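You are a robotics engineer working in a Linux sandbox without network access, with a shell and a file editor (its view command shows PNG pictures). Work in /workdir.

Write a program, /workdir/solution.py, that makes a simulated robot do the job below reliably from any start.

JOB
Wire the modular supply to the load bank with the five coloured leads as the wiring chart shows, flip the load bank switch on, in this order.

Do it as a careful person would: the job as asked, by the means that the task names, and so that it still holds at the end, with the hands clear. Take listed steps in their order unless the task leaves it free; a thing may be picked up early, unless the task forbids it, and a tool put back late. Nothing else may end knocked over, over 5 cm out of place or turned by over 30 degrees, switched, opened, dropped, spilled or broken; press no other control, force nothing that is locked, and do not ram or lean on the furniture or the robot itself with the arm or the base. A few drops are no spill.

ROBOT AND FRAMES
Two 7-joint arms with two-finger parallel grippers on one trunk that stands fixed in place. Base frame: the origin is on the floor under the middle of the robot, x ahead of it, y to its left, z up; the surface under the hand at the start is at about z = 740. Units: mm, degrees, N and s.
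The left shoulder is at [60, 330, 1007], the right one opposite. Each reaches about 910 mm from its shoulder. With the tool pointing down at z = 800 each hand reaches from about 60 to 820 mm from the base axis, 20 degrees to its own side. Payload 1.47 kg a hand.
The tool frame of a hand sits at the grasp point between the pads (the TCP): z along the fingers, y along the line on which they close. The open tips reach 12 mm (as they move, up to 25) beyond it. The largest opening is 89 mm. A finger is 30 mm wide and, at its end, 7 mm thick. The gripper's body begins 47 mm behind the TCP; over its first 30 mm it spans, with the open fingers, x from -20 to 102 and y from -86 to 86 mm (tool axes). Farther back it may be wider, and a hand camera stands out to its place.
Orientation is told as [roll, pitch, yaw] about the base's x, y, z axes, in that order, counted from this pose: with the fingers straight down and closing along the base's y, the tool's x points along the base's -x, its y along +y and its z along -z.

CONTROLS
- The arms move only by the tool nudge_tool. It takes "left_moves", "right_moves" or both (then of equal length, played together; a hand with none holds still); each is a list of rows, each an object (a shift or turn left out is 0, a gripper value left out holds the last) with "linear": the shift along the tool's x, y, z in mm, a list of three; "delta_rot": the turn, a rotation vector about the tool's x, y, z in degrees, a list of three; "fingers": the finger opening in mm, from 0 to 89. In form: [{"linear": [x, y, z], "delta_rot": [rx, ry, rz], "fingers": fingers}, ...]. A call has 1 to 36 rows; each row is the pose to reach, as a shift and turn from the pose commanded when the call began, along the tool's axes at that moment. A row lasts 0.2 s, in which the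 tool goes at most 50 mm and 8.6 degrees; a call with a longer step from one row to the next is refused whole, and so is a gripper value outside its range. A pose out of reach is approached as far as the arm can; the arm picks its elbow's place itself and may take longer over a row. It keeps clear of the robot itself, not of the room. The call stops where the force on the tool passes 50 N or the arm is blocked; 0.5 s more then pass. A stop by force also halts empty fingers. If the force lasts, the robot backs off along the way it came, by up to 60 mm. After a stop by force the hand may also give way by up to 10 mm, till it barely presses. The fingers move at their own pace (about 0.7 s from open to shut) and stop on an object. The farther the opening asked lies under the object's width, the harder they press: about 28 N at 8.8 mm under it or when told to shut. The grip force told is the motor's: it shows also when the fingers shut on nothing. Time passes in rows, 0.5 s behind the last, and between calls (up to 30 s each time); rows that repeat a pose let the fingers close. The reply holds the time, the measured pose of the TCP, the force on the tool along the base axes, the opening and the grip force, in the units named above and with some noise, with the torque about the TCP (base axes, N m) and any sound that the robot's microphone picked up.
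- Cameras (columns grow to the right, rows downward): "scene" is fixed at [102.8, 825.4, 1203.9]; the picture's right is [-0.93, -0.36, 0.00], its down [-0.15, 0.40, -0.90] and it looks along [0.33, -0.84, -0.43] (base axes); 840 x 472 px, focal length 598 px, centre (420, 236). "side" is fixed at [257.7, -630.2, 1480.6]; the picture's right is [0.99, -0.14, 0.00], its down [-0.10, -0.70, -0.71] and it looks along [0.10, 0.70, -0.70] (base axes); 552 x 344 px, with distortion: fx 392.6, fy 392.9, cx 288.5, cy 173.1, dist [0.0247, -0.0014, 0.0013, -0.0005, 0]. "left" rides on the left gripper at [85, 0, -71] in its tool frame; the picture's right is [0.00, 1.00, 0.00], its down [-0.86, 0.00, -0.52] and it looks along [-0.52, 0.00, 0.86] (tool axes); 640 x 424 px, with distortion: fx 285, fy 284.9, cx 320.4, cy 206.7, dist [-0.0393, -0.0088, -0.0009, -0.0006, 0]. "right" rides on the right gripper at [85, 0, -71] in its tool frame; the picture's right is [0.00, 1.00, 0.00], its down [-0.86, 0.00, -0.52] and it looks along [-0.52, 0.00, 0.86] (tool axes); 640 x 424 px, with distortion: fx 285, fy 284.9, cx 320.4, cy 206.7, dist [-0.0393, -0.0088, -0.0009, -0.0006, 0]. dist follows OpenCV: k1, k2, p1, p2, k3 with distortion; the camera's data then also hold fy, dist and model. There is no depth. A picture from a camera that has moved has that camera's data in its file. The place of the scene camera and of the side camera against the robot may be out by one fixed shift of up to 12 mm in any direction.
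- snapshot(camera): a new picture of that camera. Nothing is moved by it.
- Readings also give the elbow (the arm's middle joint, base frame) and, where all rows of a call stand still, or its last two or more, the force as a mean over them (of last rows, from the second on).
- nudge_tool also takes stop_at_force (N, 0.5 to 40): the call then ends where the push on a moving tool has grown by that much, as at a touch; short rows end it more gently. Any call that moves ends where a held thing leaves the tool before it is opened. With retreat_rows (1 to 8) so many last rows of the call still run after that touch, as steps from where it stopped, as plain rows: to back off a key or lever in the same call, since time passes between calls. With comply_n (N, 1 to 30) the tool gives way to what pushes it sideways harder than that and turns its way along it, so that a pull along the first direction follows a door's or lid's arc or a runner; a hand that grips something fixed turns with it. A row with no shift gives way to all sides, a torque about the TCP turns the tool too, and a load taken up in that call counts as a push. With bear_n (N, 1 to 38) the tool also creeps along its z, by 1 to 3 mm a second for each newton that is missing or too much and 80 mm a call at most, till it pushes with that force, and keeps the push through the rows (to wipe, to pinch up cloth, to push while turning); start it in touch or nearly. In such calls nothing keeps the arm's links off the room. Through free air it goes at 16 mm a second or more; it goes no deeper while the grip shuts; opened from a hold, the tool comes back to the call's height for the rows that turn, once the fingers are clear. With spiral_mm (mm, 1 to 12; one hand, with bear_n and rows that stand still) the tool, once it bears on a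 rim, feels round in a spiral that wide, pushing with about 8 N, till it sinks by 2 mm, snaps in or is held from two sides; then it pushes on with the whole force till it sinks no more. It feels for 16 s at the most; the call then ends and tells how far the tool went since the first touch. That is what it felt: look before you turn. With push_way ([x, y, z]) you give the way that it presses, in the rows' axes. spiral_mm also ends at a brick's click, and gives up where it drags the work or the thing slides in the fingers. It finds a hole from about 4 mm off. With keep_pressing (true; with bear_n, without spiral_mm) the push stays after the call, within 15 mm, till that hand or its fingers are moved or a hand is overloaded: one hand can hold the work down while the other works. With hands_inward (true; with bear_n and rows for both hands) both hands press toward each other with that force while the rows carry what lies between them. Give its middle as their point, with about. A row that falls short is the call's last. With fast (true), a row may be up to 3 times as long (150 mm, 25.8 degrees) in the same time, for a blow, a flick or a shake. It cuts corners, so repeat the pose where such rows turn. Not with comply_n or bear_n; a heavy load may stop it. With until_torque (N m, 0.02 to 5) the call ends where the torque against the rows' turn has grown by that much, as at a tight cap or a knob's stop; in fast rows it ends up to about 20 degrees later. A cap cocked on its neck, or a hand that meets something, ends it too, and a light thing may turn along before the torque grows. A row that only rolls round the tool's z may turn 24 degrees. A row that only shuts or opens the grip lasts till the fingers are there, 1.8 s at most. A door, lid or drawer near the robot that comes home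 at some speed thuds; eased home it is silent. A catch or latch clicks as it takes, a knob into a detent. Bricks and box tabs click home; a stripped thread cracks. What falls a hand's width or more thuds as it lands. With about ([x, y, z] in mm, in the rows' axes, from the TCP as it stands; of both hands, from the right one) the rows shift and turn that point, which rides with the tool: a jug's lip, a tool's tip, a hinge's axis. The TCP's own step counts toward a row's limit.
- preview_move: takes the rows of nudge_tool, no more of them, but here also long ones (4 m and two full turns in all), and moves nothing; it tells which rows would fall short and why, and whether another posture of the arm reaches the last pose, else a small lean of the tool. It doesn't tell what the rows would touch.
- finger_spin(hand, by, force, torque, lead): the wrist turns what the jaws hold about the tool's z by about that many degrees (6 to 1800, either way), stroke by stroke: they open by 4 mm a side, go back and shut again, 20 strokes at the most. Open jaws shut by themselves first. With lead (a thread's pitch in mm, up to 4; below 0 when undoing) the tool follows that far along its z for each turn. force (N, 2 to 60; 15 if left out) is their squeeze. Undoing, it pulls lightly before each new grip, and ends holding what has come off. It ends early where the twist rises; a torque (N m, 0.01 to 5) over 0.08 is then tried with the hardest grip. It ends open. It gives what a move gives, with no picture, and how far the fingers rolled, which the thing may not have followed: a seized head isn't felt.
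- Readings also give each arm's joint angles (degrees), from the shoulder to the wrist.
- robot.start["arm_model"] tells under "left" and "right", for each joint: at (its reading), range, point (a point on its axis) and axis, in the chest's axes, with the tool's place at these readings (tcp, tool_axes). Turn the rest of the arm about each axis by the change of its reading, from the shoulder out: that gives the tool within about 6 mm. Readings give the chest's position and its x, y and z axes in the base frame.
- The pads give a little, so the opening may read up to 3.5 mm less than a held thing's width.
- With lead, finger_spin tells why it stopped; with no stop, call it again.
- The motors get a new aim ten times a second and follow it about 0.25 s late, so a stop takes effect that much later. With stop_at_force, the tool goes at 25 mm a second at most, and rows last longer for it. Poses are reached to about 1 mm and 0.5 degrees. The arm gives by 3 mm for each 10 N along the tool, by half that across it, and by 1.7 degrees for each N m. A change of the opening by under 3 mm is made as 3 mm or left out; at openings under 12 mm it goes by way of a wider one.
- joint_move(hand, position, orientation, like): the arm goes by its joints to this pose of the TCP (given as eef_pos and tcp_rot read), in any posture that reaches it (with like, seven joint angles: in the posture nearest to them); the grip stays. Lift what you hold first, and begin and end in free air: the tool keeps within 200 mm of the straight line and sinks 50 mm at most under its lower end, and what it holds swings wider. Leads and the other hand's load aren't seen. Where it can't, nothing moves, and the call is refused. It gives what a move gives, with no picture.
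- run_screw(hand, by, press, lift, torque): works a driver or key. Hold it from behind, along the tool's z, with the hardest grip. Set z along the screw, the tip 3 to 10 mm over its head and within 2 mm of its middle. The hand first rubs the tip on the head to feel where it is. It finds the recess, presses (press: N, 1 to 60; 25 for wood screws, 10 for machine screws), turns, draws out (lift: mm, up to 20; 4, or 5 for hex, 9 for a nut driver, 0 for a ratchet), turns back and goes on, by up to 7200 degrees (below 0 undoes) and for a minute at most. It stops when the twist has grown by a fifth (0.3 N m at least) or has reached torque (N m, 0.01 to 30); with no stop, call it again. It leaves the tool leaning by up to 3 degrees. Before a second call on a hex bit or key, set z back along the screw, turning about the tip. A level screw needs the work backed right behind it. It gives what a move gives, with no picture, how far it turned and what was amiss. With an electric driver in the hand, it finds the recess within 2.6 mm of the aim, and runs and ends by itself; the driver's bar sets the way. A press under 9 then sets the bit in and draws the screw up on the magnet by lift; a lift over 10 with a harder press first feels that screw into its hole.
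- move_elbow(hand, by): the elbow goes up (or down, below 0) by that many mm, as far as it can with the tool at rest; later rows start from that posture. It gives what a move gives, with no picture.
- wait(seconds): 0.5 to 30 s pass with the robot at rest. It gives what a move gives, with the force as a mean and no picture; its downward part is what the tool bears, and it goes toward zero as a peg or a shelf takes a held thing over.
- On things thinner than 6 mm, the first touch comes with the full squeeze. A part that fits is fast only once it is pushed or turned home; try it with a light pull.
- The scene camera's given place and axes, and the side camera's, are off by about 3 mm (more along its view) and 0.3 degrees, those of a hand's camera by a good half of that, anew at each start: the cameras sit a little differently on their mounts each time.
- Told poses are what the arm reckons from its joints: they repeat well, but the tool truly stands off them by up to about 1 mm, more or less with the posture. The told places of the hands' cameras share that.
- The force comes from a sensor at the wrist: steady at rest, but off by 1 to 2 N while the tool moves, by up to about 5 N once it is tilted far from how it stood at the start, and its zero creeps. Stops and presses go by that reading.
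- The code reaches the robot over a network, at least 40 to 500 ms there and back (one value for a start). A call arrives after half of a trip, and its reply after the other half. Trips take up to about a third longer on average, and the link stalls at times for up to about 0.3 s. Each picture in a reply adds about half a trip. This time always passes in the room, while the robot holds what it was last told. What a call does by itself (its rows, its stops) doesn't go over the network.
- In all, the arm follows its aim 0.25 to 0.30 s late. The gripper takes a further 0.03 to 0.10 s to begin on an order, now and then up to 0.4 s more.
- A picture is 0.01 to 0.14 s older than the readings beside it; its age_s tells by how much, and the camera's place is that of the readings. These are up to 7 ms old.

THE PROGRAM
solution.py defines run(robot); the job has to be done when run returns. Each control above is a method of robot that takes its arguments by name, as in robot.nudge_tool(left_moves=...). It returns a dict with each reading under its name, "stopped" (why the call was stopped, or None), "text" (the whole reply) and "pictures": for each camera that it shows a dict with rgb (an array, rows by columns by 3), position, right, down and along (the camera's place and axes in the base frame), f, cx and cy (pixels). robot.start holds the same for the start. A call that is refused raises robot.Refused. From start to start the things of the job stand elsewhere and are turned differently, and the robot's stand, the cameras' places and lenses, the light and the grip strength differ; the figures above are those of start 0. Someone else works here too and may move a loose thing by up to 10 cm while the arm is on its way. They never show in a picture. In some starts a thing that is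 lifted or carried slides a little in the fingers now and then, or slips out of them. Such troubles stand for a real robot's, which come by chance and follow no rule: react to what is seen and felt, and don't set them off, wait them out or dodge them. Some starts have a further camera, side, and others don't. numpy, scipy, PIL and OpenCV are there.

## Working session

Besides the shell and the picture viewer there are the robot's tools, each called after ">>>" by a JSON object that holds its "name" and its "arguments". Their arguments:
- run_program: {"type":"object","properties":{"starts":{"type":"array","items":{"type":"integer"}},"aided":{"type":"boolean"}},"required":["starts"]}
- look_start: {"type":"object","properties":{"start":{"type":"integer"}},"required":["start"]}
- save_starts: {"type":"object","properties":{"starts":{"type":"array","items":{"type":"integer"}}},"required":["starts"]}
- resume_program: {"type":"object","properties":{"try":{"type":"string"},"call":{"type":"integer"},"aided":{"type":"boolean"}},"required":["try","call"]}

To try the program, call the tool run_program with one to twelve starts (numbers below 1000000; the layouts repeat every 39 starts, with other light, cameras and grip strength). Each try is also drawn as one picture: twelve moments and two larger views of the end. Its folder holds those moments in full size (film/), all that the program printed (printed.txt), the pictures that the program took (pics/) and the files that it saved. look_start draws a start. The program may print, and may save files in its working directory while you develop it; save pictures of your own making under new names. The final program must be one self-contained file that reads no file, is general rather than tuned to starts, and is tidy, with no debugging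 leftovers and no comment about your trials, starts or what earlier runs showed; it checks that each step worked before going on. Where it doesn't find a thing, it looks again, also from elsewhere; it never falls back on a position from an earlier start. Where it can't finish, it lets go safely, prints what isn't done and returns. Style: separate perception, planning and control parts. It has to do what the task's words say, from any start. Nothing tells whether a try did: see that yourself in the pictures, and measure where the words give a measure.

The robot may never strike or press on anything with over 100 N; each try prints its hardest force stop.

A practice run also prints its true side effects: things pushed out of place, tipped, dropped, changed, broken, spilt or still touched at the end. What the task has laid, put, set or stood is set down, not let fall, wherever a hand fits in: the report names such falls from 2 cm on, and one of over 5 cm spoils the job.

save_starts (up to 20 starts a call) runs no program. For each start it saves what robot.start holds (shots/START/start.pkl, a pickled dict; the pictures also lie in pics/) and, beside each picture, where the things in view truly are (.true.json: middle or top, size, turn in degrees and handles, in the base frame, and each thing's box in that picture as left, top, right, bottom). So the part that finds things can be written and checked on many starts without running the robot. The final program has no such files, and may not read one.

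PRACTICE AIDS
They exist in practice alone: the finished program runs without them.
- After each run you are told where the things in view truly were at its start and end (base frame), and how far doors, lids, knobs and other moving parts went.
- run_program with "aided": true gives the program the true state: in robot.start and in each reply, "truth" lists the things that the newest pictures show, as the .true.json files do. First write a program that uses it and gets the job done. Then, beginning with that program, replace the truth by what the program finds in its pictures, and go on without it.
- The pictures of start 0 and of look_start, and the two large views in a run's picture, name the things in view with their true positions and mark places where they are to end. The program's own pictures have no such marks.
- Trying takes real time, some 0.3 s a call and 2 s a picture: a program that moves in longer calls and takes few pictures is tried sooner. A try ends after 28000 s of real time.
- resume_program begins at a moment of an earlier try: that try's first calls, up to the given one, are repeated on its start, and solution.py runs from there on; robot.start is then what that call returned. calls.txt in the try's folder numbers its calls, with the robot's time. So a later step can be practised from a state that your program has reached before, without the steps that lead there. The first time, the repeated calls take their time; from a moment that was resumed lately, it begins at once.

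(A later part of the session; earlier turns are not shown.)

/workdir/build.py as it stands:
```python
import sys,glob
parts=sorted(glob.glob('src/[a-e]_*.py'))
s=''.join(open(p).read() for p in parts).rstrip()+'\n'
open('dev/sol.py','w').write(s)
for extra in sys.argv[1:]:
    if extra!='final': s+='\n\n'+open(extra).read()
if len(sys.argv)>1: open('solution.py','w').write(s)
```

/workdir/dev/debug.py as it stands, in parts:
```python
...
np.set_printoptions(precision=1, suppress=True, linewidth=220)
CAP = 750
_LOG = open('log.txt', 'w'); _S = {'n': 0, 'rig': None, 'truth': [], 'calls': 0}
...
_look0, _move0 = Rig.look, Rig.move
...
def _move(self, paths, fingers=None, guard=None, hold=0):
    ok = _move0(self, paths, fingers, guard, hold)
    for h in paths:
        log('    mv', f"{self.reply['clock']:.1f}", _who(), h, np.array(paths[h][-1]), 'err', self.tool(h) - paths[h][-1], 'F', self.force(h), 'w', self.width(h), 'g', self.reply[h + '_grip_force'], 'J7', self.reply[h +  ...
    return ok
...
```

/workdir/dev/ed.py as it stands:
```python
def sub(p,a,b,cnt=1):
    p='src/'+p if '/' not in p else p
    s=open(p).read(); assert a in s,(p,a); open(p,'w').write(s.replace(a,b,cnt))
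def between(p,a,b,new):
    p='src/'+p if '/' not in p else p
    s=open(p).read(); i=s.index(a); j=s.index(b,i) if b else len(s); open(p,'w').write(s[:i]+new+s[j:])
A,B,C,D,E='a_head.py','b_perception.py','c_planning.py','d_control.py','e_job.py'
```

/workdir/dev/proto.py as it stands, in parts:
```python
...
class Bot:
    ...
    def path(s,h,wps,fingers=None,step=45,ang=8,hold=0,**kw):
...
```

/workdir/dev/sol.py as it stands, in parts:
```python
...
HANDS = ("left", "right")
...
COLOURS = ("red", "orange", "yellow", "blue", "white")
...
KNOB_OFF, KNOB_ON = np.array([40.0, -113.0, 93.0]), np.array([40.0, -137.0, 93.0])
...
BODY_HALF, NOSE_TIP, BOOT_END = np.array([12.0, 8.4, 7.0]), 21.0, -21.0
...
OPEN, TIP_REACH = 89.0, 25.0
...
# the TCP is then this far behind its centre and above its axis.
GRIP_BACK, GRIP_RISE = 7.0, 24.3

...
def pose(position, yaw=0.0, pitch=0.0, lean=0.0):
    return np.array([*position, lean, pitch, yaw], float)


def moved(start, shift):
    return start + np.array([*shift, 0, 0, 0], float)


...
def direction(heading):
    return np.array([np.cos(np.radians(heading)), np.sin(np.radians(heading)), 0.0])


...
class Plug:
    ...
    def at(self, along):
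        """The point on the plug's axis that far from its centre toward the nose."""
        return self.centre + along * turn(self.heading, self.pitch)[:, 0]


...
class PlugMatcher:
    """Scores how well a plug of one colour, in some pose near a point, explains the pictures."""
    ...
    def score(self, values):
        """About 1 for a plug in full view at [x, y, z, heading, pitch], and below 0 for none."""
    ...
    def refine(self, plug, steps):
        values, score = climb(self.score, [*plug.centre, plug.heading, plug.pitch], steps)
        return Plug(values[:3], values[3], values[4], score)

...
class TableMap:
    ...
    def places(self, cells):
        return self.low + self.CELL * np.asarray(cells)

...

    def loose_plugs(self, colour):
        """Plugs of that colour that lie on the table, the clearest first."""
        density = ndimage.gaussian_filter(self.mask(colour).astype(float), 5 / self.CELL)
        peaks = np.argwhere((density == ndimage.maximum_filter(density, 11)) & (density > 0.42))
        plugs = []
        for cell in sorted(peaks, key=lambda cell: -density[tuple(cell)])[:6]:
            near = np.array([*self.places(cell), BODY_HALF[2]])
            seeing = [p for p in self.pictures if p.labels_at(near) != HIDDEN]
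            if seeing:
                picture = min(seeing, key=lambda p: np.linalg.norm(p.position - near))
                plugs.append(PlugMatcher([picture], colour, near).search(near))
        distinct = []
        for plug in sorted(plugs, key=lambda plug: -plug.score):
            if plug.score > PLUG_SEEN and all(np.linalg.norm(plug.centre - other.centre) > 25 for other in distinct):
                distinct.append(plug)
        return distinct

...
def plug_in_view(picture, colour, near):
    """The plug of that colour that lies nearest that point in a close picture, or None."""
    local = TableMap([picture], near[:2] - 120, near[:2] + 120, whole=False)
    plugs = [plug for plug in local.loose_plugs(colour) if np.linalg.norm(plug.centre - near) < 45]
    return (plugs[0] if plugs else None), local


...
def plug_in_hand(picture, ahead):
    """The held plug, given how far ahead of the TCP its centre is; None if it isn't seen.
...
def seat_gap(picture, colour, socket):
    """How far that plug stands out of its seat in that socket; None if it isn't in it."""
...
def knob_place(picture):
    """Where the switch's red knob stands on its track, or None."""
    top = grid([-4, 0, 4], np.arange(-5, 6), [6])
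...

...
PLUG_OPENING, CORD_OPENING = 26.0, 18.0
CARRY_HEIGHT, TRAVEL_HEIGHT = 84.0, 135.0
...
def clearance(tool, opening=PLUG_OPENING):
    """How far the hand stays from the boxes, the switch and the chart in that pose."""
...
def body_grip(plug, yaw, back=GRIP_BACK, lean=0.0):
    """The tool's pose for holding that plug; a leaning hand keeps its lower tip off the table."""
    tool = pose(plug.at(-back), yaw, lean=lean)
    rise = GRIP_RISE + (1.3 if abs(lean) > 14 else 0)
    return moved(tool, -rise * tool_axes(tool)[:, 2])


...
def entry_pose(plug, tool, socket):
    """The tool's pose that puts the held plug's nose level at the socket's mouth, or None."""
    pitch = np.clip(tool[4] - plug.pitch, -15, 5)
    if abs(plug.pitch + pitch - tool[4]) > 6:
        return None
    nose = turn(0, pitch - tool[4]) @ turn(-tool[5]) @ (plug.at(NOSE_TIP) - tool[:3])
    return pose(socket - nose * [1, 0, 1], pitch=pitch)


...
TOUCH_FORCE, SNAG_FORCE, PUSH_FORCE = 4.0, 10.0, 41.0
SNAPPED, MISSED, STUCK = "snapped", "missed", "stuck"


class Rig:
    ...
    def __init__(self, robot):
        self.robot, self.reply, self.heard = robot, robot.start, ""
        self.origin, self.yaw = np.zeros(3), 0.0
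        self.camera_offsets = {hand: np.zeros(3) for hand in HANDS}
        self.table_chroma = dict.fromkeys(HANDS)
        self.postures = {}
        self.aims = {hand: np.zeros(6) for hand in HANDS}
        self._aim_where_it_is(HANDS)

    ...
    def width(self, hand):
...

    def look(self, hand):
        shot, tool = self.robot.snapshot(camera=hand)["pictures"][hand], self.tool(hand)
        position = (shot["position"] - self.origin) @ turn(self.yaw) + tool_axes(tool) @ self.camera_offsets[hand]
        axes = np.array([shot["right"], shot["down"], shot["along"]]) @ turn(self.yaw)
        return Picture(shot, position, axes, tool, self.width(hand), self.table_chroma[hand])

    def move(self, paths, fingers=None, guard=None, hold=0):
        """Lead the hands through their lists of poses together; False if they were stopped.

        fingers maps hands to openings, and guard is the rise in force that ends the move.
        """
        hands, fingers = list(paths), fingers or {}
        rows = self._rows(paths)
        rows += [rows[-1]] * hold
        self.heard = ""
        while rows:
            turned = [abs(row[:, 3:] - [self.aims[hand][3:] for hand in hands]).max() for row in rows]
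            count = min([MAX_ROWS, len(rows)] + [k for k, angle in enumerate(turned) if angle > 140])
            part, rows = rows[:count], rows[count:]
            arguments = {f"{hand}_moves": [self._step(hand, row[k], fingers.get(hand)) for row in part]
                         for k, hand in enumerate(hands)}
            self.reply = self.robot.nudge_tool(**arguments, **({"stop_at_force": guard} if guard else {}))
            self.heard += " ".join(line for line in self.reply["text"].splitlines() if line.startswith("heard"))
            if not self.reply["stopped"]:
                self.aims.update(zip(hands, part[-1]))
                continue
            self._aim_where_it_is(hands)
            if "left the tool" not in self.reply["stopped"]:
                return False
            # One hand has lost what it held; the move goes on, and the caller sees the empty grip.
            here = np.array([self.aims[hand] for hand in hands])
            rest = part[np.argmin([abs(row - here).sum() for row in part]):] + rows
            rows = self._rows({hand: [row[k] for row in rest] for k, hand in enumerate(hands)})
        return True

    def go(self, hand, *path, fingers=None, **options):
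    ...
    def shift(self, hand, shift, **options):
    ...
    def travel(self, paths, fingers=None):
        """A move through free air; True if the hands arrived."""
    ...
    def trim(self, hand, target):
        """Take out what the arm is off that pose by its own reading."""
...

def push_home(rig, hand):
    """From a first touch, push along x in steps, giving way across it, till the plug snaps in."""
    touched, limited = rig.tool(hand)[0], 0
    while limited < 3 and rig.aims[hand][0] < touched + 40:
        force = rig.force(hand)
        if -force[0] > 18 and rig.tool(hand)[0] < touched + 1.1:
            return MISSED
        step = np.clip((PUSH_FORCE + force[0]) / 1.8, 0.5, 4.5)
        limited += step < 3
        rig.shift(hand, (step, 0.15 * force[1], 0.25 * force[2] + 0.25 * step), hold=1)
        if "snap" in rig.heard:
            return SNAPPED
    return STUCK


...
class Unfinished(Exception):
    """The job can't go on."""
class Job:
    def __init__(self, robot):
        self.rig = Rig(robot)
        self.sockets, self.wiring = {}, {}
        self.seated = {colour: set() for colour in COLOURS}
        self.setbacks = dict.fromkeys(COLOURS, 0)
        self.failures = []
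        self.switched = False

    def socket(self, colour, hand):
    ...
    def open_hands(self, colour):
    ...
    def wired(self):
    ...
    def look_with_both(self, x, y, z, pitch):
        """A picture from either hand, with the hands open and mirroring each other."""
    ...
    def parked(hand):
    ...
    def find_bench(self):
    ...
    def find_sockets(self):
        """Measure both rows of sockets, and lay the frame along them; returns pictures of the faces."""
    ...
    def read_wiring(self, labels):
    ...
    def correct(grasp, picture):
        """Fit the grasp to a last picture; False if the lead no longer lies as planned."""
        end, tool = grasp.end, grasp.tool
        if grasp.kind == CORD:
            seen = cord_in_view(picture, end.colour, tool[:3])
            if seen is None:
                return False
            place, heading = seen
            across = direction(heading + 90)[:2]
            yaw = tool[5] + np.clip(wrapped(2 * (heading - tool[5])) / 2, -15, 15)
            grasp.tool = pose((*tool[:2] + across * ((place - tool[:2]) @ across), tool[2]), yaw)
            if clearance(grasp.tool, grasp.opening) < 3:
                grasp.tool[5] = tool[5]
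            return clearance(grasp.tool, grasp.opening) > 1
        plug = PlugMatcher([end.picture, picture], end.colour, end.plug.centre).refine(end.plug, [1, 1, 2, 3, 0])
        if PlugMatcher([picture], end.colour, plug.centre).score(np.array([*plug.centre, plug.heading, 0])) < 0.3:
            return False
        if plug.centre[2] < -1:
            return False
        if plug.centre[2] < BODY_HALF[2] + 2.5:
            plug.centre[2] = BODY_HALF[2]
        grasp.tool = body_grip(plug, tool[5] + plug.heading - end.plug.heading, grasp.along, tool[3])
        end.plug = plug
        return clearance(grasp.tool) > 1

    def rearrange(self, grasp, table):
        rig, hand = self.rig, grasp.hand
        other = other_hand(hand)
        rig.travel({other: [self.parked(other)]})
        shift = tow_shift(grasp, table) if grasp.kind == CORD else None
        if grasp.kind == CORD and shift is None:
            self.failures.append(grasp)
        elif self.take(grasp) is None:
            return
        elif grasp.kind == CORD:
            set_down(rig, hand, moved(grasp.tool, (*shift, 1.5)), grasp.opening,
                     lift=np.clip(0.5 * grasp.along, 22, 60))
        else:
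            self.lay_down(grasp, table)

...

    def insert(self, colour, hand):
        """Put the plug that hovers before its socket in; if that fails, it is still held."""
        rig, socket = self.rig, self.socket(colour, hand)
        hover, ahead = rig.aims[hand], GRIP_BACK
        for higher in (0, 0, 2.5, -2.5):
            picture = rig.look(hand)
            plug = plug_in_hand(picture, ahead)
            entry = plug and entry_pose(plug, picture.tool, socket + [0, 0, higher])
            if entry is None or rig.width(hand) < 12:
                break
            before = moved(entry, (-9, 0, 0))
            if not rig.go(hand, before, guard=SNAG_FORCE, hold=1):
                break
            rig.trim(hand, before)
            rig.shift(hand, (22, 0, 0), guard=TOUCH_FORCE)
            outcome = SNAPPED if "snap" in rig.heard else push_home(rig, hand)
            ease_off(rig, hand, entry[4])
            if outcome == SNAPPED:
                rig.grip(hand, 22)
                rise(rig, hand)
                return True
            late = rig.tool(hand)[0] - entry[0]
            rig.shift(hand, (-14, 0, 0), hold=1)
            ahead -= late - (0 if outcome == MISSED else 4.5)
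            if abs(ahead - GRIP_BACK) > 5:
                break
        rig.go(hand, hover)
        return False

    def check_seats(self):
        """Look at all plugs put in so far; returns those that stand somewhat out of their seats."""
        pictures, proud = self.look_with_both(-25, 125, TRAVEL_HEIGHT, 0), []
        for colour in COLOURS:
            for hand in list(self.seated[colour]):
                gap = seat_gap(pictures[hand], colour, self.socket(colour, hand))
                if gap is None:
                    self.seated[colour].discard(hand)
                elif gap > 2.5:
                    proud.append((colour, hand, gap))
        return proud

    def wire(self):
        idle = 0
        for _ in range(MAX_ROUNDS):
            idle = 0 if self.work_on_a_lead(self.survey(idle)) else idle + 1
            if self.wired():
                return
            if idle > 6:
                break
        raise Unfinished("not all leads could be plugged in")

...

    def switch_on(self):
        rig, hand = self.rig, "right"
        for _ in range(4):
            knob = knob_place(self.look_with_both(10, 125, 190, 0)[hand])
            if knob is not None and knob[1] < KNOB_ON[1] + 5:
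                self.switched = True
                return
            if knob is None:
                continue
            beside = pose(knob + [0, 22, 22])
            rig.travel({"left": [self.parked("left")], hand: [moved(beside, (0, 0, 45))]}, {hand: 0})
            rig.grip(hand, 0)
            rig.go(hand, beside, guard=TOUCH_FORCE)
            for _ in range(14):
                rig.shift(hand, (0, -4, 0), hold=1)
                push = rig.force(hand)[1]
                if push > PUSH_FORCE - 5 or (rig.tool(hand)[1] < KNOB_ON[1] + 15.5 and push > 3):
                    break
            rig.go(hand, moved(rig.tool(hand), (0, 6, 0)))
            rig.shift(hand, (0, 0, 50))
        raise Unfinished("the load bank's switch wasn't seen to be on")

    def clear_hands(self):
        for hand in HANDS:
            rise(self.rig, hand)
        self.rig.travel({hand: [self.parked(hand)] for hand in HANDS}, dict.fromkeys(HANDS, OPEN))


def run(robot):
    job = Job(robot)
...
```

```bash
cd /workdir && cat > /tmp/e1.py <<'EOF'
import sys; sys.path.insert(0,'dev')
from ed import *
sub(A,"GRIP_BACK, GRIP_RISE = 7.0, 24.3","GRIP_BACK, GRIP_RISE = 7.0, 25.0")
# perception
sub(B,'''    def loose_plugs(self, colour):
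        """Plugs of that colour that lie on the table, the clearest first."""''','''    def loose_plugs(self, colour, around=(0, 0), reach=np.inf):
        """Plugs of that colour that lie on the table, the clearest first."""''')
sub(B,'''        plugs = []
        for cell in sorted(peaks''','''        peaks = peaks[np.linalg.norm(self.places(peaks) - around, axis=1) < reach]
        plugs = []
        for cell in sorted(peaks''')
sub(B,'''    plugs = [plug for plug in local.loose_plugs(colour) if np.linalg.norm(plug.centre - near) < 45]
    return (plugs[0] if plugs else None), local
''','''    plugs = local.loose_plugs(colour, near[:2], reach=45)
    return (plugs[0] if plugs else None), local


def plug_in_two_views(earlier, latest, colour, plug):
    """That plug with its height and pitch; None if the two pictures don't agree on it."""
    matcher = PlugMatcher([earlier, latest], colour, plug.centre)
    plug = matcher.refine(matcher.refine(plug, [1, 1, 2, 3, 0]), [1, 1, 1, 2, 6])
    values = np.array([*plug.centre, plug.heading, plug.pitch])
    if plug.centre[2] < -1 or PlugMatcher([latest], colour, plug.centre).score(values) < 0.3:
        return None
    plug.pitch = np.clip(plug.pitch, -20, 20) * (abs(plug.pitch) > 3)
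    plug.centre[2] = max(plug.centre[2], BODY_HALF[2] + BODY_HALF[0] * abs(np.sin(np.radians(plug.pitch))))
    return plug
''')
# planning
sub(C,'''    tool = pose(plug.at(-back), yaw, lean=lean)
    rise = GRIP_RISE + (1.3 if abs(lean) > 14 else 0)''','''    tool = pose(plug.at(-back), yaw, plug.pitch * direction(yaw - plug.heading)[0], lean)
    rise = GRIP_RISE + (0.6 if abs(lean) > 14 else 0)''')
sub(C,'''    return pose(socket - nose * [1, 0, 1], pitch=pitch)
''','''    entry = pose(socket - nose * [1, 0, 1], pitch=pitch)
    # A hand that would brush the neighbouring plugs uses some of the socket's play.
    return moved(entry, (0, 0, np.clip(socket[2] + GRIP_RISE - entry[2], 0, 1.2)))
''')
# control
sub(D,'''SNAPPED, MISSED, STUCK = "snapped", "missed", "stuck"
''','')
sub(D,'''        self.robot, self.reply, self.heard = robot, robot.start, ""''','''        self.robot, self.reply, self.sounds = robot, robot.start, ""''')
sub(D,'''    def look(self, hand):''','''    def listen(self):
        self.sounds = ""

    def latched(self):
        """Whether a plug was heard to snap in, and not to pop out again, since listen."""
        return self.sounds.rfind("snap") > self.sounds.rfind("pop")

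    def look(self, hand):''')
sub(D,'''        self.heard = ""
        while rows''','''        while rows''')
sub(D,'''            self.heard += " ".join(''','''            self.sounds += " ".join(''')
between(D,'def push_home',None,'''def push_home(rig, hand, entry):
    """From a first touch, push along x till the plug snaps in; returns how far it went in.

    The push goes in steps, between which the hand gives way across it and keeps its angles.
    """
    touched, limited = rig.tool(hand)[0], 0
    while not rig.latched() and limited < 3 and rig.aims[hand][0] < touched + 40:
        force, tool = rig.force(hand), rig.tool(hand)
        if -force[0] > 18 and tool[0] < touched + 1.1:
            break
        step = np.clip((PUSH_FORCE + force[0]) / 1.8, 0.5, 4.5)
        limited += step < 3
        change = [step, 0.15 * force[1], 0.25 * force[2] + 0.25 * step, *(entry - tool)[3:]]
        rig.go(hand, rig.aims[hand] + change, hold=1)
    # The push is taken off, so that the hand doesn't spring forward when it lets go.
    tool = rig.tool(hand)
    rig.go(hand, pose(tool[:3] + [2, 0, 0], pitch=entry[4]), hold=1)
    return tool[0] - touched


def flip_switch(rig, hand, knob):
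    """Push the knob along its track with the shut fingers, till it clicks over or stops."""
    beside = pose(knob + [0, 27, 22])
    rig.travel({hand: [moved(beside, (0, 0, 45))]}, {hand: 0})
    rig.grip(hand, 0)
    rig.go(hand, beside, guard=TOUCH_FORCE)
    rig.listen()
    for _ in range(16):
        rig.shift(hand, (0, -4, 0), hold=1)
        push, at_end = rig.force(hand)[1], rig.tool(hand)[1] < KNOB_ON[1] + 23
        if push > PUSH_FORCE - 5 or (push > 3 and (at_end or "click" in rig.sounds)):
            break
    rig.go(hand, moved(rig.tool(hand), (0, 5, 0)))
    rig.shift(hand, (0, 0, 50))


def let_go(rig, hand):
    """Lower whatever the hand still holds till it rests, and open."""
    if 2 < rig.width(hand) < PLUG_OPENING - 4 and rig.reply[f"{hand}_grip_force"] > 10:
        rig.shift(hand, (0, 0, TIP_REACH - rig.aims[hand][2]), guard=TOUCH_FORCE)
        rig.grip(hand, PLUG_OPENING)
    rise(rig, hand)
''')
# job
between(E,'        plug = PlugMatcher([end.picture, picture]','    def rearrange','''        plug = plug_in_two_views(end.picture, picture, end.colour, end.plug)
        if plug is None:
            return False
        yaw, end.plug = tool[5] + plug.heading - end.plug.heading, plug
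        grasp.tool = body_grip(plug, yaw, grasp.along, tool[3])
        if clearance(grasp.tool) < 3:
            grasp.tool = body_grip(Plug(plug.at(-grasp.along), plug.heading), yaw, 0, tool[3])
        return clearance(grasp.tool) > 1

''')
between(E,'    def insert(','    def wire(','''    def insert(self, colour, hand):
        """Put the plug that hovers before its socket in; if that fails, it is still held."""
        rig, socket = self.rig, self.socket(colour, hand)
        hover, ahead = rig.aims[hand], GRIP_BACK
        for higher in (0, 1.2, 2.5, -2.5):
            picture = rig.look(hand)
            plug = plug_in_hand(picture, ahead)
            entry = plug and entry_pose(plug, picture.tool, socket + [0, 0, higher])
            if entry is None or rig.width(hand) < 12:
                break
            before = moved(entry, (-9, 0, 0))
            if not rig.go(hand, before, guard=SNAG_FORCE, hold=1):
                break
            rig.trim(hand, before)
            rig.listen()
            rig.shift(hand, (22, 0, 0), guard=TOUCH_FORCE)
            late = rig.tool(hand)[0] - entry[0]
            if push_home(rig, hand, entry) > 3 and not rig.latched():
                push_home(rig, hand, entry)
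            if rig.latched():
                rig.grip(hand, 22)
                rise(rig, hand)
                return True
            rig.go(hand, moved(before, (0, 0, 0)), hold=1)
            ahead = np.clip(ahead - late, GRIP_BACK - 4, GRIP_BACK + 3)
        rig.go(hand, hover)
        return False

    def check_seats(self):
        """Look at all plugs put in so far; press home those that stand out, and strike off lost ones."""
        for presses_left in (2, 1, 0):
            pictures, proud = self.look_with_both(-25, 125, TRAVEL_HEIGHT, 0), []
            for colour in COLOURS:
                for hand in list(self.seated[colour]):
                    gap = seat_gap(pictures[hand], colour, self.socket(colour, hand))
                    if gap is None:
                        self.seated[colour].discard(hand)
                    elif gap > 3:
                        proud.append((colour, hand, gap))
            if not proud or not presses_left:
                return not proud
            for plug in proud:
                self.press_home(*plug)

    def press_home(self, colour, hand, gap):
        rig = self.rig
        grip = body_grip(Plug(self.socket(colour, hand) - [BODY_HALF[0] + gap, 0, 0], 0), 0)
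        rig.travel({hand: [moved(grip, (0, 0, 30))]}, {hand: 22})
        if rig.go(hand, grip, guard=TOUCH_FORCE, hold=1) and rig.grip(hand, 0) > 12:
            rig.listen()
            push_home(rig, hand, grip)
        rig.grip(hand, 22)
        rise(rig, hand)

''')
sub(E,"rig.go(hand, moved(before, (0, 0, 0)), hold=1)","rig.go(hand, moved(rig.aims[hand], (-12, 0, 0)), before, hold=1)")
sub(E,'''            if self.wired():
                return
            if idle''','''            if self.wired():
                return
            if idle''')
between(E,'    def switch_on',None,'''    def switch_on(self):
        for nearer in (0, 0, 20, -20, 0):
            knob = knob_place(self.look_with_both(10 + nearer, 125, 190, 0)["right"])
            if knob is not None and knob[1] < KNOB_ON[1] + 5:
                return
            if knob is not None:
                self.rig.travel({"left": [self.parked("left")]})
                flip_switch(self.rig, "right", knob)
        raise Unfinished("the load bank's switch wasn't seen to be on")

    def clear_hands(self):
        if self.sockets:
            for hand in HANDS:
                let_go(self.rig, hand)
            self.rig.travel({hand: [self.parked(hand)] for hand in HANDS}, dict.fromkeys(HANDS, OPEN))


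def run(robot):
    job = Job(robot)
    try:
        job.find_bench()
        job.read_wiring(job.find_sockets())
        job.wire()
        job.switch_on()
    except (Unfinished, robot.Refused) as trouble:
        unwired = [colour for colour in COLOURS if job.open_hands(colour)]
        print(f"Not done: {trouble}. Leads not wired: {', '.join(unwired) or 'none'}. The switch isn't seen to be on.")
    job.clear_hands()
''')
sub(E,"        self.switched = False\n","")
sub('dev/debug.py','''    ok = _move0(self, paths, fingers, guard, hold)''','''    n0 = len(self.sounds); ok = _move0(self, paths, fingers, guard, hold)''')
sub('dev/debug.py','self.heard,','self.sounds[n0:],')
sub('dev/debug.py','CAP = 750','CAP = 900')
EOF
python3 /tmp/e1.py && python3 build.py dev/debug.py && python3 -c "import solution" && python3 -m pyflakes dev/sol.py 2>/dev/null; rm -f log.txt
```

```text
(no output)
```

```bash
cd /workdir && cat > /tmp/e2.py <<'EOF'
import sys; sys.path.insert(0,'dev')
from ed import *
between(E,'            late = rig.tool(hand)[0] - entry[0]','        rig.go(hand, hover)','''            entered = push_home(rig, hand, entry) > 3
            if entered and not rig.latched():
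                push_home(rig, hand, entry)
            if rig.latched():
                rig.grip(hand, 22)
                rise(rig, hand)
                return True
            # A nose that has met the box's face tells how far the plug stands out of the fingers.
            ahead -= rig.tool(hand)[0] - entry[0]
            rig.shift(hand, (-16, 0, 0), hold=1)
            if entered or abs(ahead - GRIP_BACK) > 5:
                break
''')
sub(E,"                return not proud\n","                return\n")
EOF
python3 /tmp/e2.py && python3 build.py dev/debug.py && python3 -c "import solution"; rm -f log.txt; sed -n '/def insert/,/def check_seats/p' src/e_job.py
```

```text
    def insert(self, colour, hand):
        """Put the plug that hovers before its socket in; if that fails, it is still held."""
        rig, socket = self.rig, self.socket(colour, hand)
        hover, ahead = rig.aims[hand], GRIP_BACK
        for higher in (0, 1.2, 2.5, -2.5):
            picture = rig.look(hand)
            plug = plug_in_hand(picture, ahead)
            entry = plug and entry_pose(plug, picture.tool, socket + [0, 0, higher])
            if entry is None or rig.width(hand) < 12:
                break
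            before = moved(entry, (-9, 0, 0))
            if not rig.go(hand, before, guard=SNAG_FORCE, hold=1):
                break
            rig.trim(hand, before)
            rig.listen()
            rig.shift(hand, (22, 0, 0), guard=TOUCH_FORCE)
            entered = push_home(rig, hand, entry) > 3
            if entered and not rig.latched():
                push_home(rig, hand, entry)
            if rig.latched():
                rig.grip(hand, 22)
                rise(rig, hand)
                return True
            # A nose that has met the box's face tells how far the plug stands out of the fingers.
            ahead -= rig.tool(hand)[0] - entry[0]
            rig.shift(hand, (-16, 0, 0), hold=1)
            if entered or abs(ahead - GRIP_BACK) > 5:
                break
        rig.go(hand, hover)
        return False

    def check_seats(self):
```

>>> {"name": "run_program", "arguments": {"starts": [0,2,9,13,17,27], "aided": true}}

```text
start 0: the program ran to its end; ended at 514 s after 377 calls; force stops 0; side effects: none; picture: runs/011_start0/film.png
truly, at the start (base frame, mm): red supply lead middle [374.0, -37.0, 743.0]; red lead plug middle [410.0, 192.0, 747.0], turned 3.0 degrees; red lead plug middle [331.0, -266.0, 747.0], turned 177.0 degrees; yellow supply lead middle [470.0, 108.0, 743.0]; yellow lead plug middle [478.0, 341.0, 747.0], turned -2.0 degrees; yellow lead plug middle [459.0, -125.0, 747.0], turned 178.0 degrees; blue supply lead middle [365.0, -1.0, 745.0]; blue lead plug middle [348.0, 232.0, 747.0], turned -3.0 degrees; blue lead plug middle [406.0, -230.0, 747.0], turned -166.0 degrees; white supply lead middle [319.0, 80.0, 743.0]; white lead plug middle [327.0, 313.0, 747.0], turned -2.0 degrees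; white lead plug middle [311.0, -154.0, 747.0], turned 178.0 degrees; orange supply lead middle [258.0, 123.0, 743.0]; orange lead plug middle [288.0, 354.0, 747.0], turned -7.0 degrees; orange lead plug middle [230.0, -109.0, 747.0], turned 173.0 degrees; load bank switch middle [528.0, -73.0, 833.0], slid to 0.0 (shut 0.0, open 24.0)
truly, at the end (base frame, mm): red supply lead middle [386.0, 68.0, 761.0]; red lead plug middle [476.0, 225.0, 780.0], turned -90.0 degrees; red lead plug middle [476.0, -85.0, 780.0], turned -90.0 degrees; yellow supply lead middle [379.0, 77.0, 759.0]; yellow lead plug middle [476.0, 195.0, 780.0], turned -90.0 degrees; yellow lead plug middle [476.0, -25.0, 780.0], turned -89.0 degrees; blue supply lead middle [387.0, 18.0, 758.0]; blue lead plug middle [476.0, 165.0, 779.0], turned -89.0 degrees; blue lead plug middle [476.0, -144.0, 780.0], turned -91.0 degrees; white supply lead middle [362.0, 35.0, 760.0]; white lead plug middle [476.0, 135.0, 780.0], turned -90.0 degrees; white lead plug middle [476.0, -55.0, 781.0], turned -90.0 degrees; orange supply lead middle [364.0, -8.0, 763.0]; orange lead plug middle [476.0, 105.0, 780.0], turned -90.0 degrees; orange lead plug middle [476.0, -115.0, 781.0], turned -90.0 degrees; load bank switch middle [528.0, -97.0, 833.0], slid to 24.0 (shut 0.0, open 24.0)
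truly, parts that move: load bank switch slides from 0 (shut) to 24 (open) mm: 0 at the start, 0 to 24 on the way, 24 at the end

start 2: the program ran to its end; ended at 641 s after 483 calls; force stops 0; side effects: none; picture: runs/011_start2/film.png
truly, at the start (base frame, mm): red supply lead middle [486.0, 7.0, 744.0]; red lead plug middle [484.0, 240.0, 748.0], turned -1.0 degrees; red lead plug middle [491.0, -226.0, 747.0], turned -179.0 degrees; yellow supply lead middle [429.0, 8.0, 743.0]; yellow lead plug middle [421.0, 241.0, 747.0], turned 2.0 degrees; yellow lead plug middle [434.0, -225.0, 747.0], turned -178.0 degrees; blue supply lead middle [488.0, 94.0, 743.0]; blue lead plug middle [462.0, 326.0, 747.0], turned 5.0 degrees; blue lead plug middle [511.0, -138.0, 747.0], turned -174.0 degrees; white supply lead middle [381.0, -88.0, 743.0]; white lead plug middle [333.0, 140.0, 747.0], turned 12.0 degrees; white lead plug middle [430.0, -316.0, 747.0], turned -168.0 degrees; orange supply lead middle [334.0, 66.0, 743.0]; orange lead plug middle [360.0, 298.0, 747.0], turned -6.0 degrees; orange lead plug middle [312.0, -166.0, 747.0], turned 174.0 degrees; load bank switch middle [578.0, -123.0, 833.0], slid to 0.0 (shut 0.0, open 24.0)
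truly, at the end (base frame, mm): red supply lead middle [443.0, 42.0, 759.0]; red lead plug middle [526.0, 175.0, 780.0], turned -90.0 degrees; red lead plug middle [526.0, -134.0, 780.0], turned -93.0 degrees; yellow supply lead middle [418.0, 32.0, 759.0]; yellow lead plug middle [526.0, 145.0, 780.0], turned -90.0 degrees; yellow lead plug middle [526.0, -75.0, 780.0], turned -90.0 degrees; blue supply lead middle [448.0, -25.0, 763.0]; blue lead plug middle [526.0, 115.0, 780.0], turned -88.0 degrees; blue lead plug middle [526.0, -195.0, 780.0], turned -90.0 degrees; white supply lead middle [412.0, -16.0, 760.0]; white lead plug middle [526.0, 85.0, 780.0], turned -91.0 degrees; white lead plug middle [526.0, -105.0, 780.0], turned -90.0 degrees; orange supply lead middle [414.0, -57.0, 762.0]; orange lead plug middle [526.0, 55.0, 780.0], turned -90.0 degrees; orange lead plug middle [526.0, -165.0, 780.0], turned -90.0 degrees; load bank switch middle [578.0, -147.0, 833.0], slid to 24.0 (shut 0.0, open 24.0)
truly, parts that move: load bank switch slides from 0 (shut) to 24 (open) mm: 0 at the start, 0 to 24 on the way, 24 at the end

start 9: the program ran to its end; ended at 452 s after 364 calls; force stops 0; side effects: none; picture: runs/011_start9/film.png
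truly, at the start (base frame, mm): red supply lead middle [496.0, -45.0, 744.0]; red lead plug middle [447.0, 183.0, 747.0], turned 11.0 degrees; red lead plug middle [542.0, -273.0, 747.0], turned -170.0 degrees; yellow supply lead middle [484.0, 145.0, 744.0]; yellow lead plug middle [536.0, 371.0, 747.0], turned -9.0 degrees; yellow lead plug middle [424.0, -80.0, 747.0], turned 169.0 degrees; blue supply lead middle [494.0, 80.0, 745.0]; blue lead plug middle [486.0, 309.0, 747.0], turned 11.0 degrees; blue lead plug middle [482.0, -148.0, 747.0], turned -174.0 degrees; white supply lead middle [403.0, -35.0, 745.0]; white lead plug middle [345.0, 190.0, 747.0], turned 18.0 degrees; white lead plug middle [446.0, -264.0, 747.0], turned -169.0 degrees; orange supply lead middle [389.0, 90.0, 743.0]; orange lead plug middle [418.0, 321.0, 747.0], turned -6.0 degrees; orange lead plug middle [363.0, -142.0, 747.0], turned 178.0 degrees; load bank switch middle [578.0, -73.0, 833.0], slid to 0.0 (shut 0.0, open 24.0)
truly, at the end (base frame, mm): red supply lead middle [439.0, 61.0, 757.0]; red lead plug middle [526.0, 225.0, 780.0], turned -89.0 degrees; red lead plug middle [526.0, -85.0, 780.0], turned -90.0 degrees; yellow supply lead middle [421.0, 61.0, 758.0]; yellow lead plug middle [526.0, 195.0, 780.0], turned -89.0 degrees; yellow lead plug middle [526.0, -25.0, 779.0], turned -89.0 degrees; blue supply lead middle [439.0, 19.0, 759.0]; blue lead plug middle [526.0, 165.0, 780.0], turned -90.0 degrees; blue lead plug middle [526.0, -145.0, 780.0], turned -90.0 degrees; white supply lead middle [411.0, 36.0, 760.0]; white lead plug middle [526.0, 135.0, 780.0], turned -90.0 degrees; white lead plug middle [525.0, -55.0, 781.0], turned -90.0 degrees; orange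 supply lead middle [414.0, -7.0, 764.0]; orange lead plug middle [526.0, 105.0, 780.0], turned -90.0 degrees; orange lead plug middle [526.0, -115.0, 781.0], turned -90.0 degrees; load bank switch middle [578.0, -97.0, 833.0], slid to 24.0 (shut 0.0, open 24.0)
truly, parts that move: load bank switch slides from 0 (shut) to 24 (open) mm: 0 at the start, 0 to 24 on the way, 24 at the end

start 13: the program ran to its end; ended at 927 s after 687 calls; force stops 0; side effects: none; picture: runs/011_start13/film.png
truly, at the start (base frame, mm): red supply lead middle [334.0, -72.0, 744.0]; red lead plug middle [411.0, 145.0, 748.0], turned -28.0 degrees; red lead plug middle [275.0, -297.0, 747.0], turned 164.0 degrees; yellow supply lead middle [388.0, 105.0, 745.0]; yellow lead plug middle [430.0, 321.0, 747.0], turned 3.0 degrees; yellow lead plug middle [239.0, -48.0, 748.0], turned 112.0 degrees; blue supply lead middle [388.0, 26.0, 744.0]; blue lead plug middle [343.0, 253.0, 747.0], turned 3.0 degrees; blue lead plug middle [405.0, -203.0, 747.0], turned 171.0 degrees; white supply lead middle [418.0, -25.0, 743.0]; white lead plug middle [455.0, 201.0, 747.0], turned -3.0 degrees; white lead plug middle [344.0, -245.0, 747.0], turned 162.0 degrees; orange supply lead middle [251.0, 116.0, 743.0]; orange lead plug middle [242.0, 349.0, 747.0], turned 2.0 degrees; orange lead plug middle [262.0, -117.0, 747.0], turned -177.0 degrees; load bank switch middle [528.0, -73.0, 833.0], slid to 0.0 (shut 0.0, open 24.0)
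truly, at the end (base frame, mm): red supply lead middle [386.0, 69.0, 761.0]; red lead plug middle [476.0, 225.0, 780.0], turned -88.0 degrees; red lead plug middle [476.0, -85.0, 780.0], turned -91.0 degrees; yellow supply lead middle [377.0, 84.0, 759.0]; yellow lead plug middle [476.0, 196.0, 780.0], turned -92.0 degrees; yellow lead plug middle [476.0, -25.0, 780.0], turned -89.0 degrees; blue supply lead middle [379.0, 224.0, 750.0]; blue lead plug middle [371.0, 447.0, 748.0], turned -28.0 degrees; blue lead plug middle [357.0, -1.0, 749.0], turned -158.0 degrees; white supply lead middle [369.0, 57.0, 761.0]; white lead plug middle [476.0, 136.0, 780.0], turned -92.0 degrees; white lead plug middle [476.0, -55.0, 780.0], turned -90.0 degrees; orange supply lead middle [364.0, -6.0, 764.0]; orange lead plug middle [476.0, 105.0, 781.0], turned -90.0 degrees; orange lead plug middle [476.0, -115.0, 780.0], turned -90.0 degrees; load bank switch middle [528.0, -73.0, 833.0], slid to 0.0 (shut 0.0, open 24.0)
truly, parts that move: load bank switch slides from 0 (shut) to 24 (open) mm: 0 at the start, 0 to 0 on the way, 0 at the end
Not done: debug cap. Leads not wired: blue. The switch isn't seen to be on.

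start 17: the program ran to its end; ended at 937 s after 596 calls; force stops 0; side effects: none; picture: runs/011_start17/film.png
truly, at the start (base frame, mm): red supply lead middle [547.0, -23.0, 743.0]; red lead plug middle [535.0, 210.0, 747.0], turned 3.0 degrees; red lead plug middle [558.0, -255.0, 747.0], turned -179.0 degrees; yellow supply lead middle [574.0, 147.0, 743.0]; yellow lead plug middle [584.0, 380.0, 747.0], turned -5.0 degrees; yellow lead plug middle [564.0, -86.0, 751.0], turned 177.0 degrees; blue supply lead middle [486.0, 52.0, 743.0]; blue lead plug middle [517.0, 283.0, 747.0], turned -8.0 degrees; blue lead plug middle [452.0, -179.0, 747.0], turned 172.0 degrees; white supply lead middle [398.0, 94.0, 743.0]; white lead plug middle [404.0, 327.0, 747.0], turned -2.0 degrees; white lead plug middle [391.0, -140.0, 747.0], turned 178.0 degrees; orange supply lead middle [348.0, 27.0, 743.0]; orange lead plug middle [346.0, 260.0, 747.0], turned 1.0 degrees; orange lead plug middle [354.0, -206.0, 747.0], turned -179.0 degrees; load bank switch middle [628.0, -73.0, 833.0], slid to 0.0 (shut 0.0, open 24.0)
truly, at the end (base frame, mm): red supply lead middle [486.0, 59.0, 763.0]; red lead plug middle [576.0, 225.0, 780.0], turned -90.0 degrees; red lead plug middle [576.0, -85.0, 780.0], turned -90.0 degrees; yellow supply lead middle [454.0, 216.0, 750.0]; yellow lead plug middle [465.0, 446.0, 748.0], turned 42.0 degrees; yellow lead plug middle [504.0, -7.0, 750.0], turned -66.0 degrees; blue supply lead middle [485.0, 10.0, 758.0]; blue lead plug middle [576.0, 165.0, 780.0], turned -90.0 degrees; blue lead plug middle [575.0, -145.0, 780.0], turned -91.0 degrees; white supply lead middle [462.0, 40.0, 759.0]; white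 lead plug middle [576.0, 135.0, 780.0], turned -90.0 degrees; white lead plug middle [576.0, -55.0, 780.0], turned -90.0 degrees; orange supply lead middle [467.0, 11.0, 763.0]; orange lead plug middle [575.0, 106.0, 780.0], turned -94.0 degrees; orange lead plug middle [576.0, -115.0, 780.0], turned -90.0 degrees; load bank switch middle [628.0, -73.0, 833.0], slid to 0.0 (shut 0.0, open 24.0)
truly, parts that move: load bank switch slides from 0 (shut) to 24 (open) mm: 0 at the start, 0 to 0 on the way, 0 at the end
Not done: debug cap. Leads not wired: yellow. The switch isn't seen to be on.

start 27: the program ran to its end; ended at 470 s after 287 calls; force stops 0; side effects: lt blue lead a on the floor; lt blue lead b on the floor; picture: runs/011_start27/film.png
truly, at the start (base frame, mm): red supply lead middle [559.0, 67.0, 743.0]; red lead plug middle [575.0, 300.0, 747.0], turned -4.0 degrees; red lead plug middle [543.0, -165.0, 747.0], turned 176.0 degrees; yellow supply lead middle [516.0, 110.0, 745.0]; yellow lead plug middle [488.0, 338.0, 747.0], turned 15.0 degrees; yellow lead plug middle [490.0, -118.0, 747.0], turned 170.0 degrees; blue supply lead middle [344.0, -94.0, 743.0]; blue lead plug middle [275.0, 115.0, 722.0], turned 30.0 degrees; blue lead plug middle [345.0, -322.0, 747.0], turned 176.0 degrees; white supply lead middle [480.0, 154.0, 744.0]; white lead plug middle [532.0, 372.0, 747.0], turned 6.0 degrees; white lead plug middle [364.0, -46.0, 752.0], turned 143.0 degrees; orange supply lead middle [385.0, 94.0, 743.0]; orange lead plug middle [362.0, 326.0, 747.0], turned 6.0 degrees; orange lead plug middle [412.0, -137.0, 747.0], turned -174.0 degrees; load bank switch middle [628.0, -73.0, 833.0], slid to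 0.0 (shut 0.0, open 24.0)
truly, at the end (base frame, mm): red supply lead middle [494.0, 52.0, 759.0]; red lead plug middle [576.0, 225.0, 780.0], turned -89.0 degrees; red lead plug middle [576.0, -85.0, 780.0], turned -90.0 degrees; yellow supply lead middle [488.0, 43.0, 760.0]; yellow lead plug middle [576.0, 195.0, 780.0], turned -89.0 degrees; yellow lead plug middle [576.0, -25.0, 780.0], turned -89.0 degrees; blue supply lead middle [351.0, -499.0, 4.0]; blue lead plug middle [254.0, -689.0, 8.0], turned -46.0 degrees; blue lead plug middle [314.0, -286.0, 8.0], turned -151.0 degrees; white supply lead middle [505.0, 63.0, 758.0]; white lead plug middle [576.0, 135.0, 780.0], turned -90.0 degrees; white lead plug middle [576.0, -55.0, 780.0], turned -90.0 degrees; orange supply lead middle [464.0, -8.0, 760.0]; orange lead plug middle [576.0, 105.0, 780.0], turned -90.0 degrees; orange lead plug middle [576.0, -115.0, 780.0], turned -90.0 degrees; load bank switch middle [628.0, -73.0, 833.0], slid to 0.0 (shut 0.0, open 24.0)
truly, parts that move: load bank switch slides from 0 (shut) to 24 (open) mm: 0 at the start, 0 to 0 on the way, 0 at the end
Not done: not all leads could be plugged in. Leads not wired: blue. The switch isn't seen to be on.
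```

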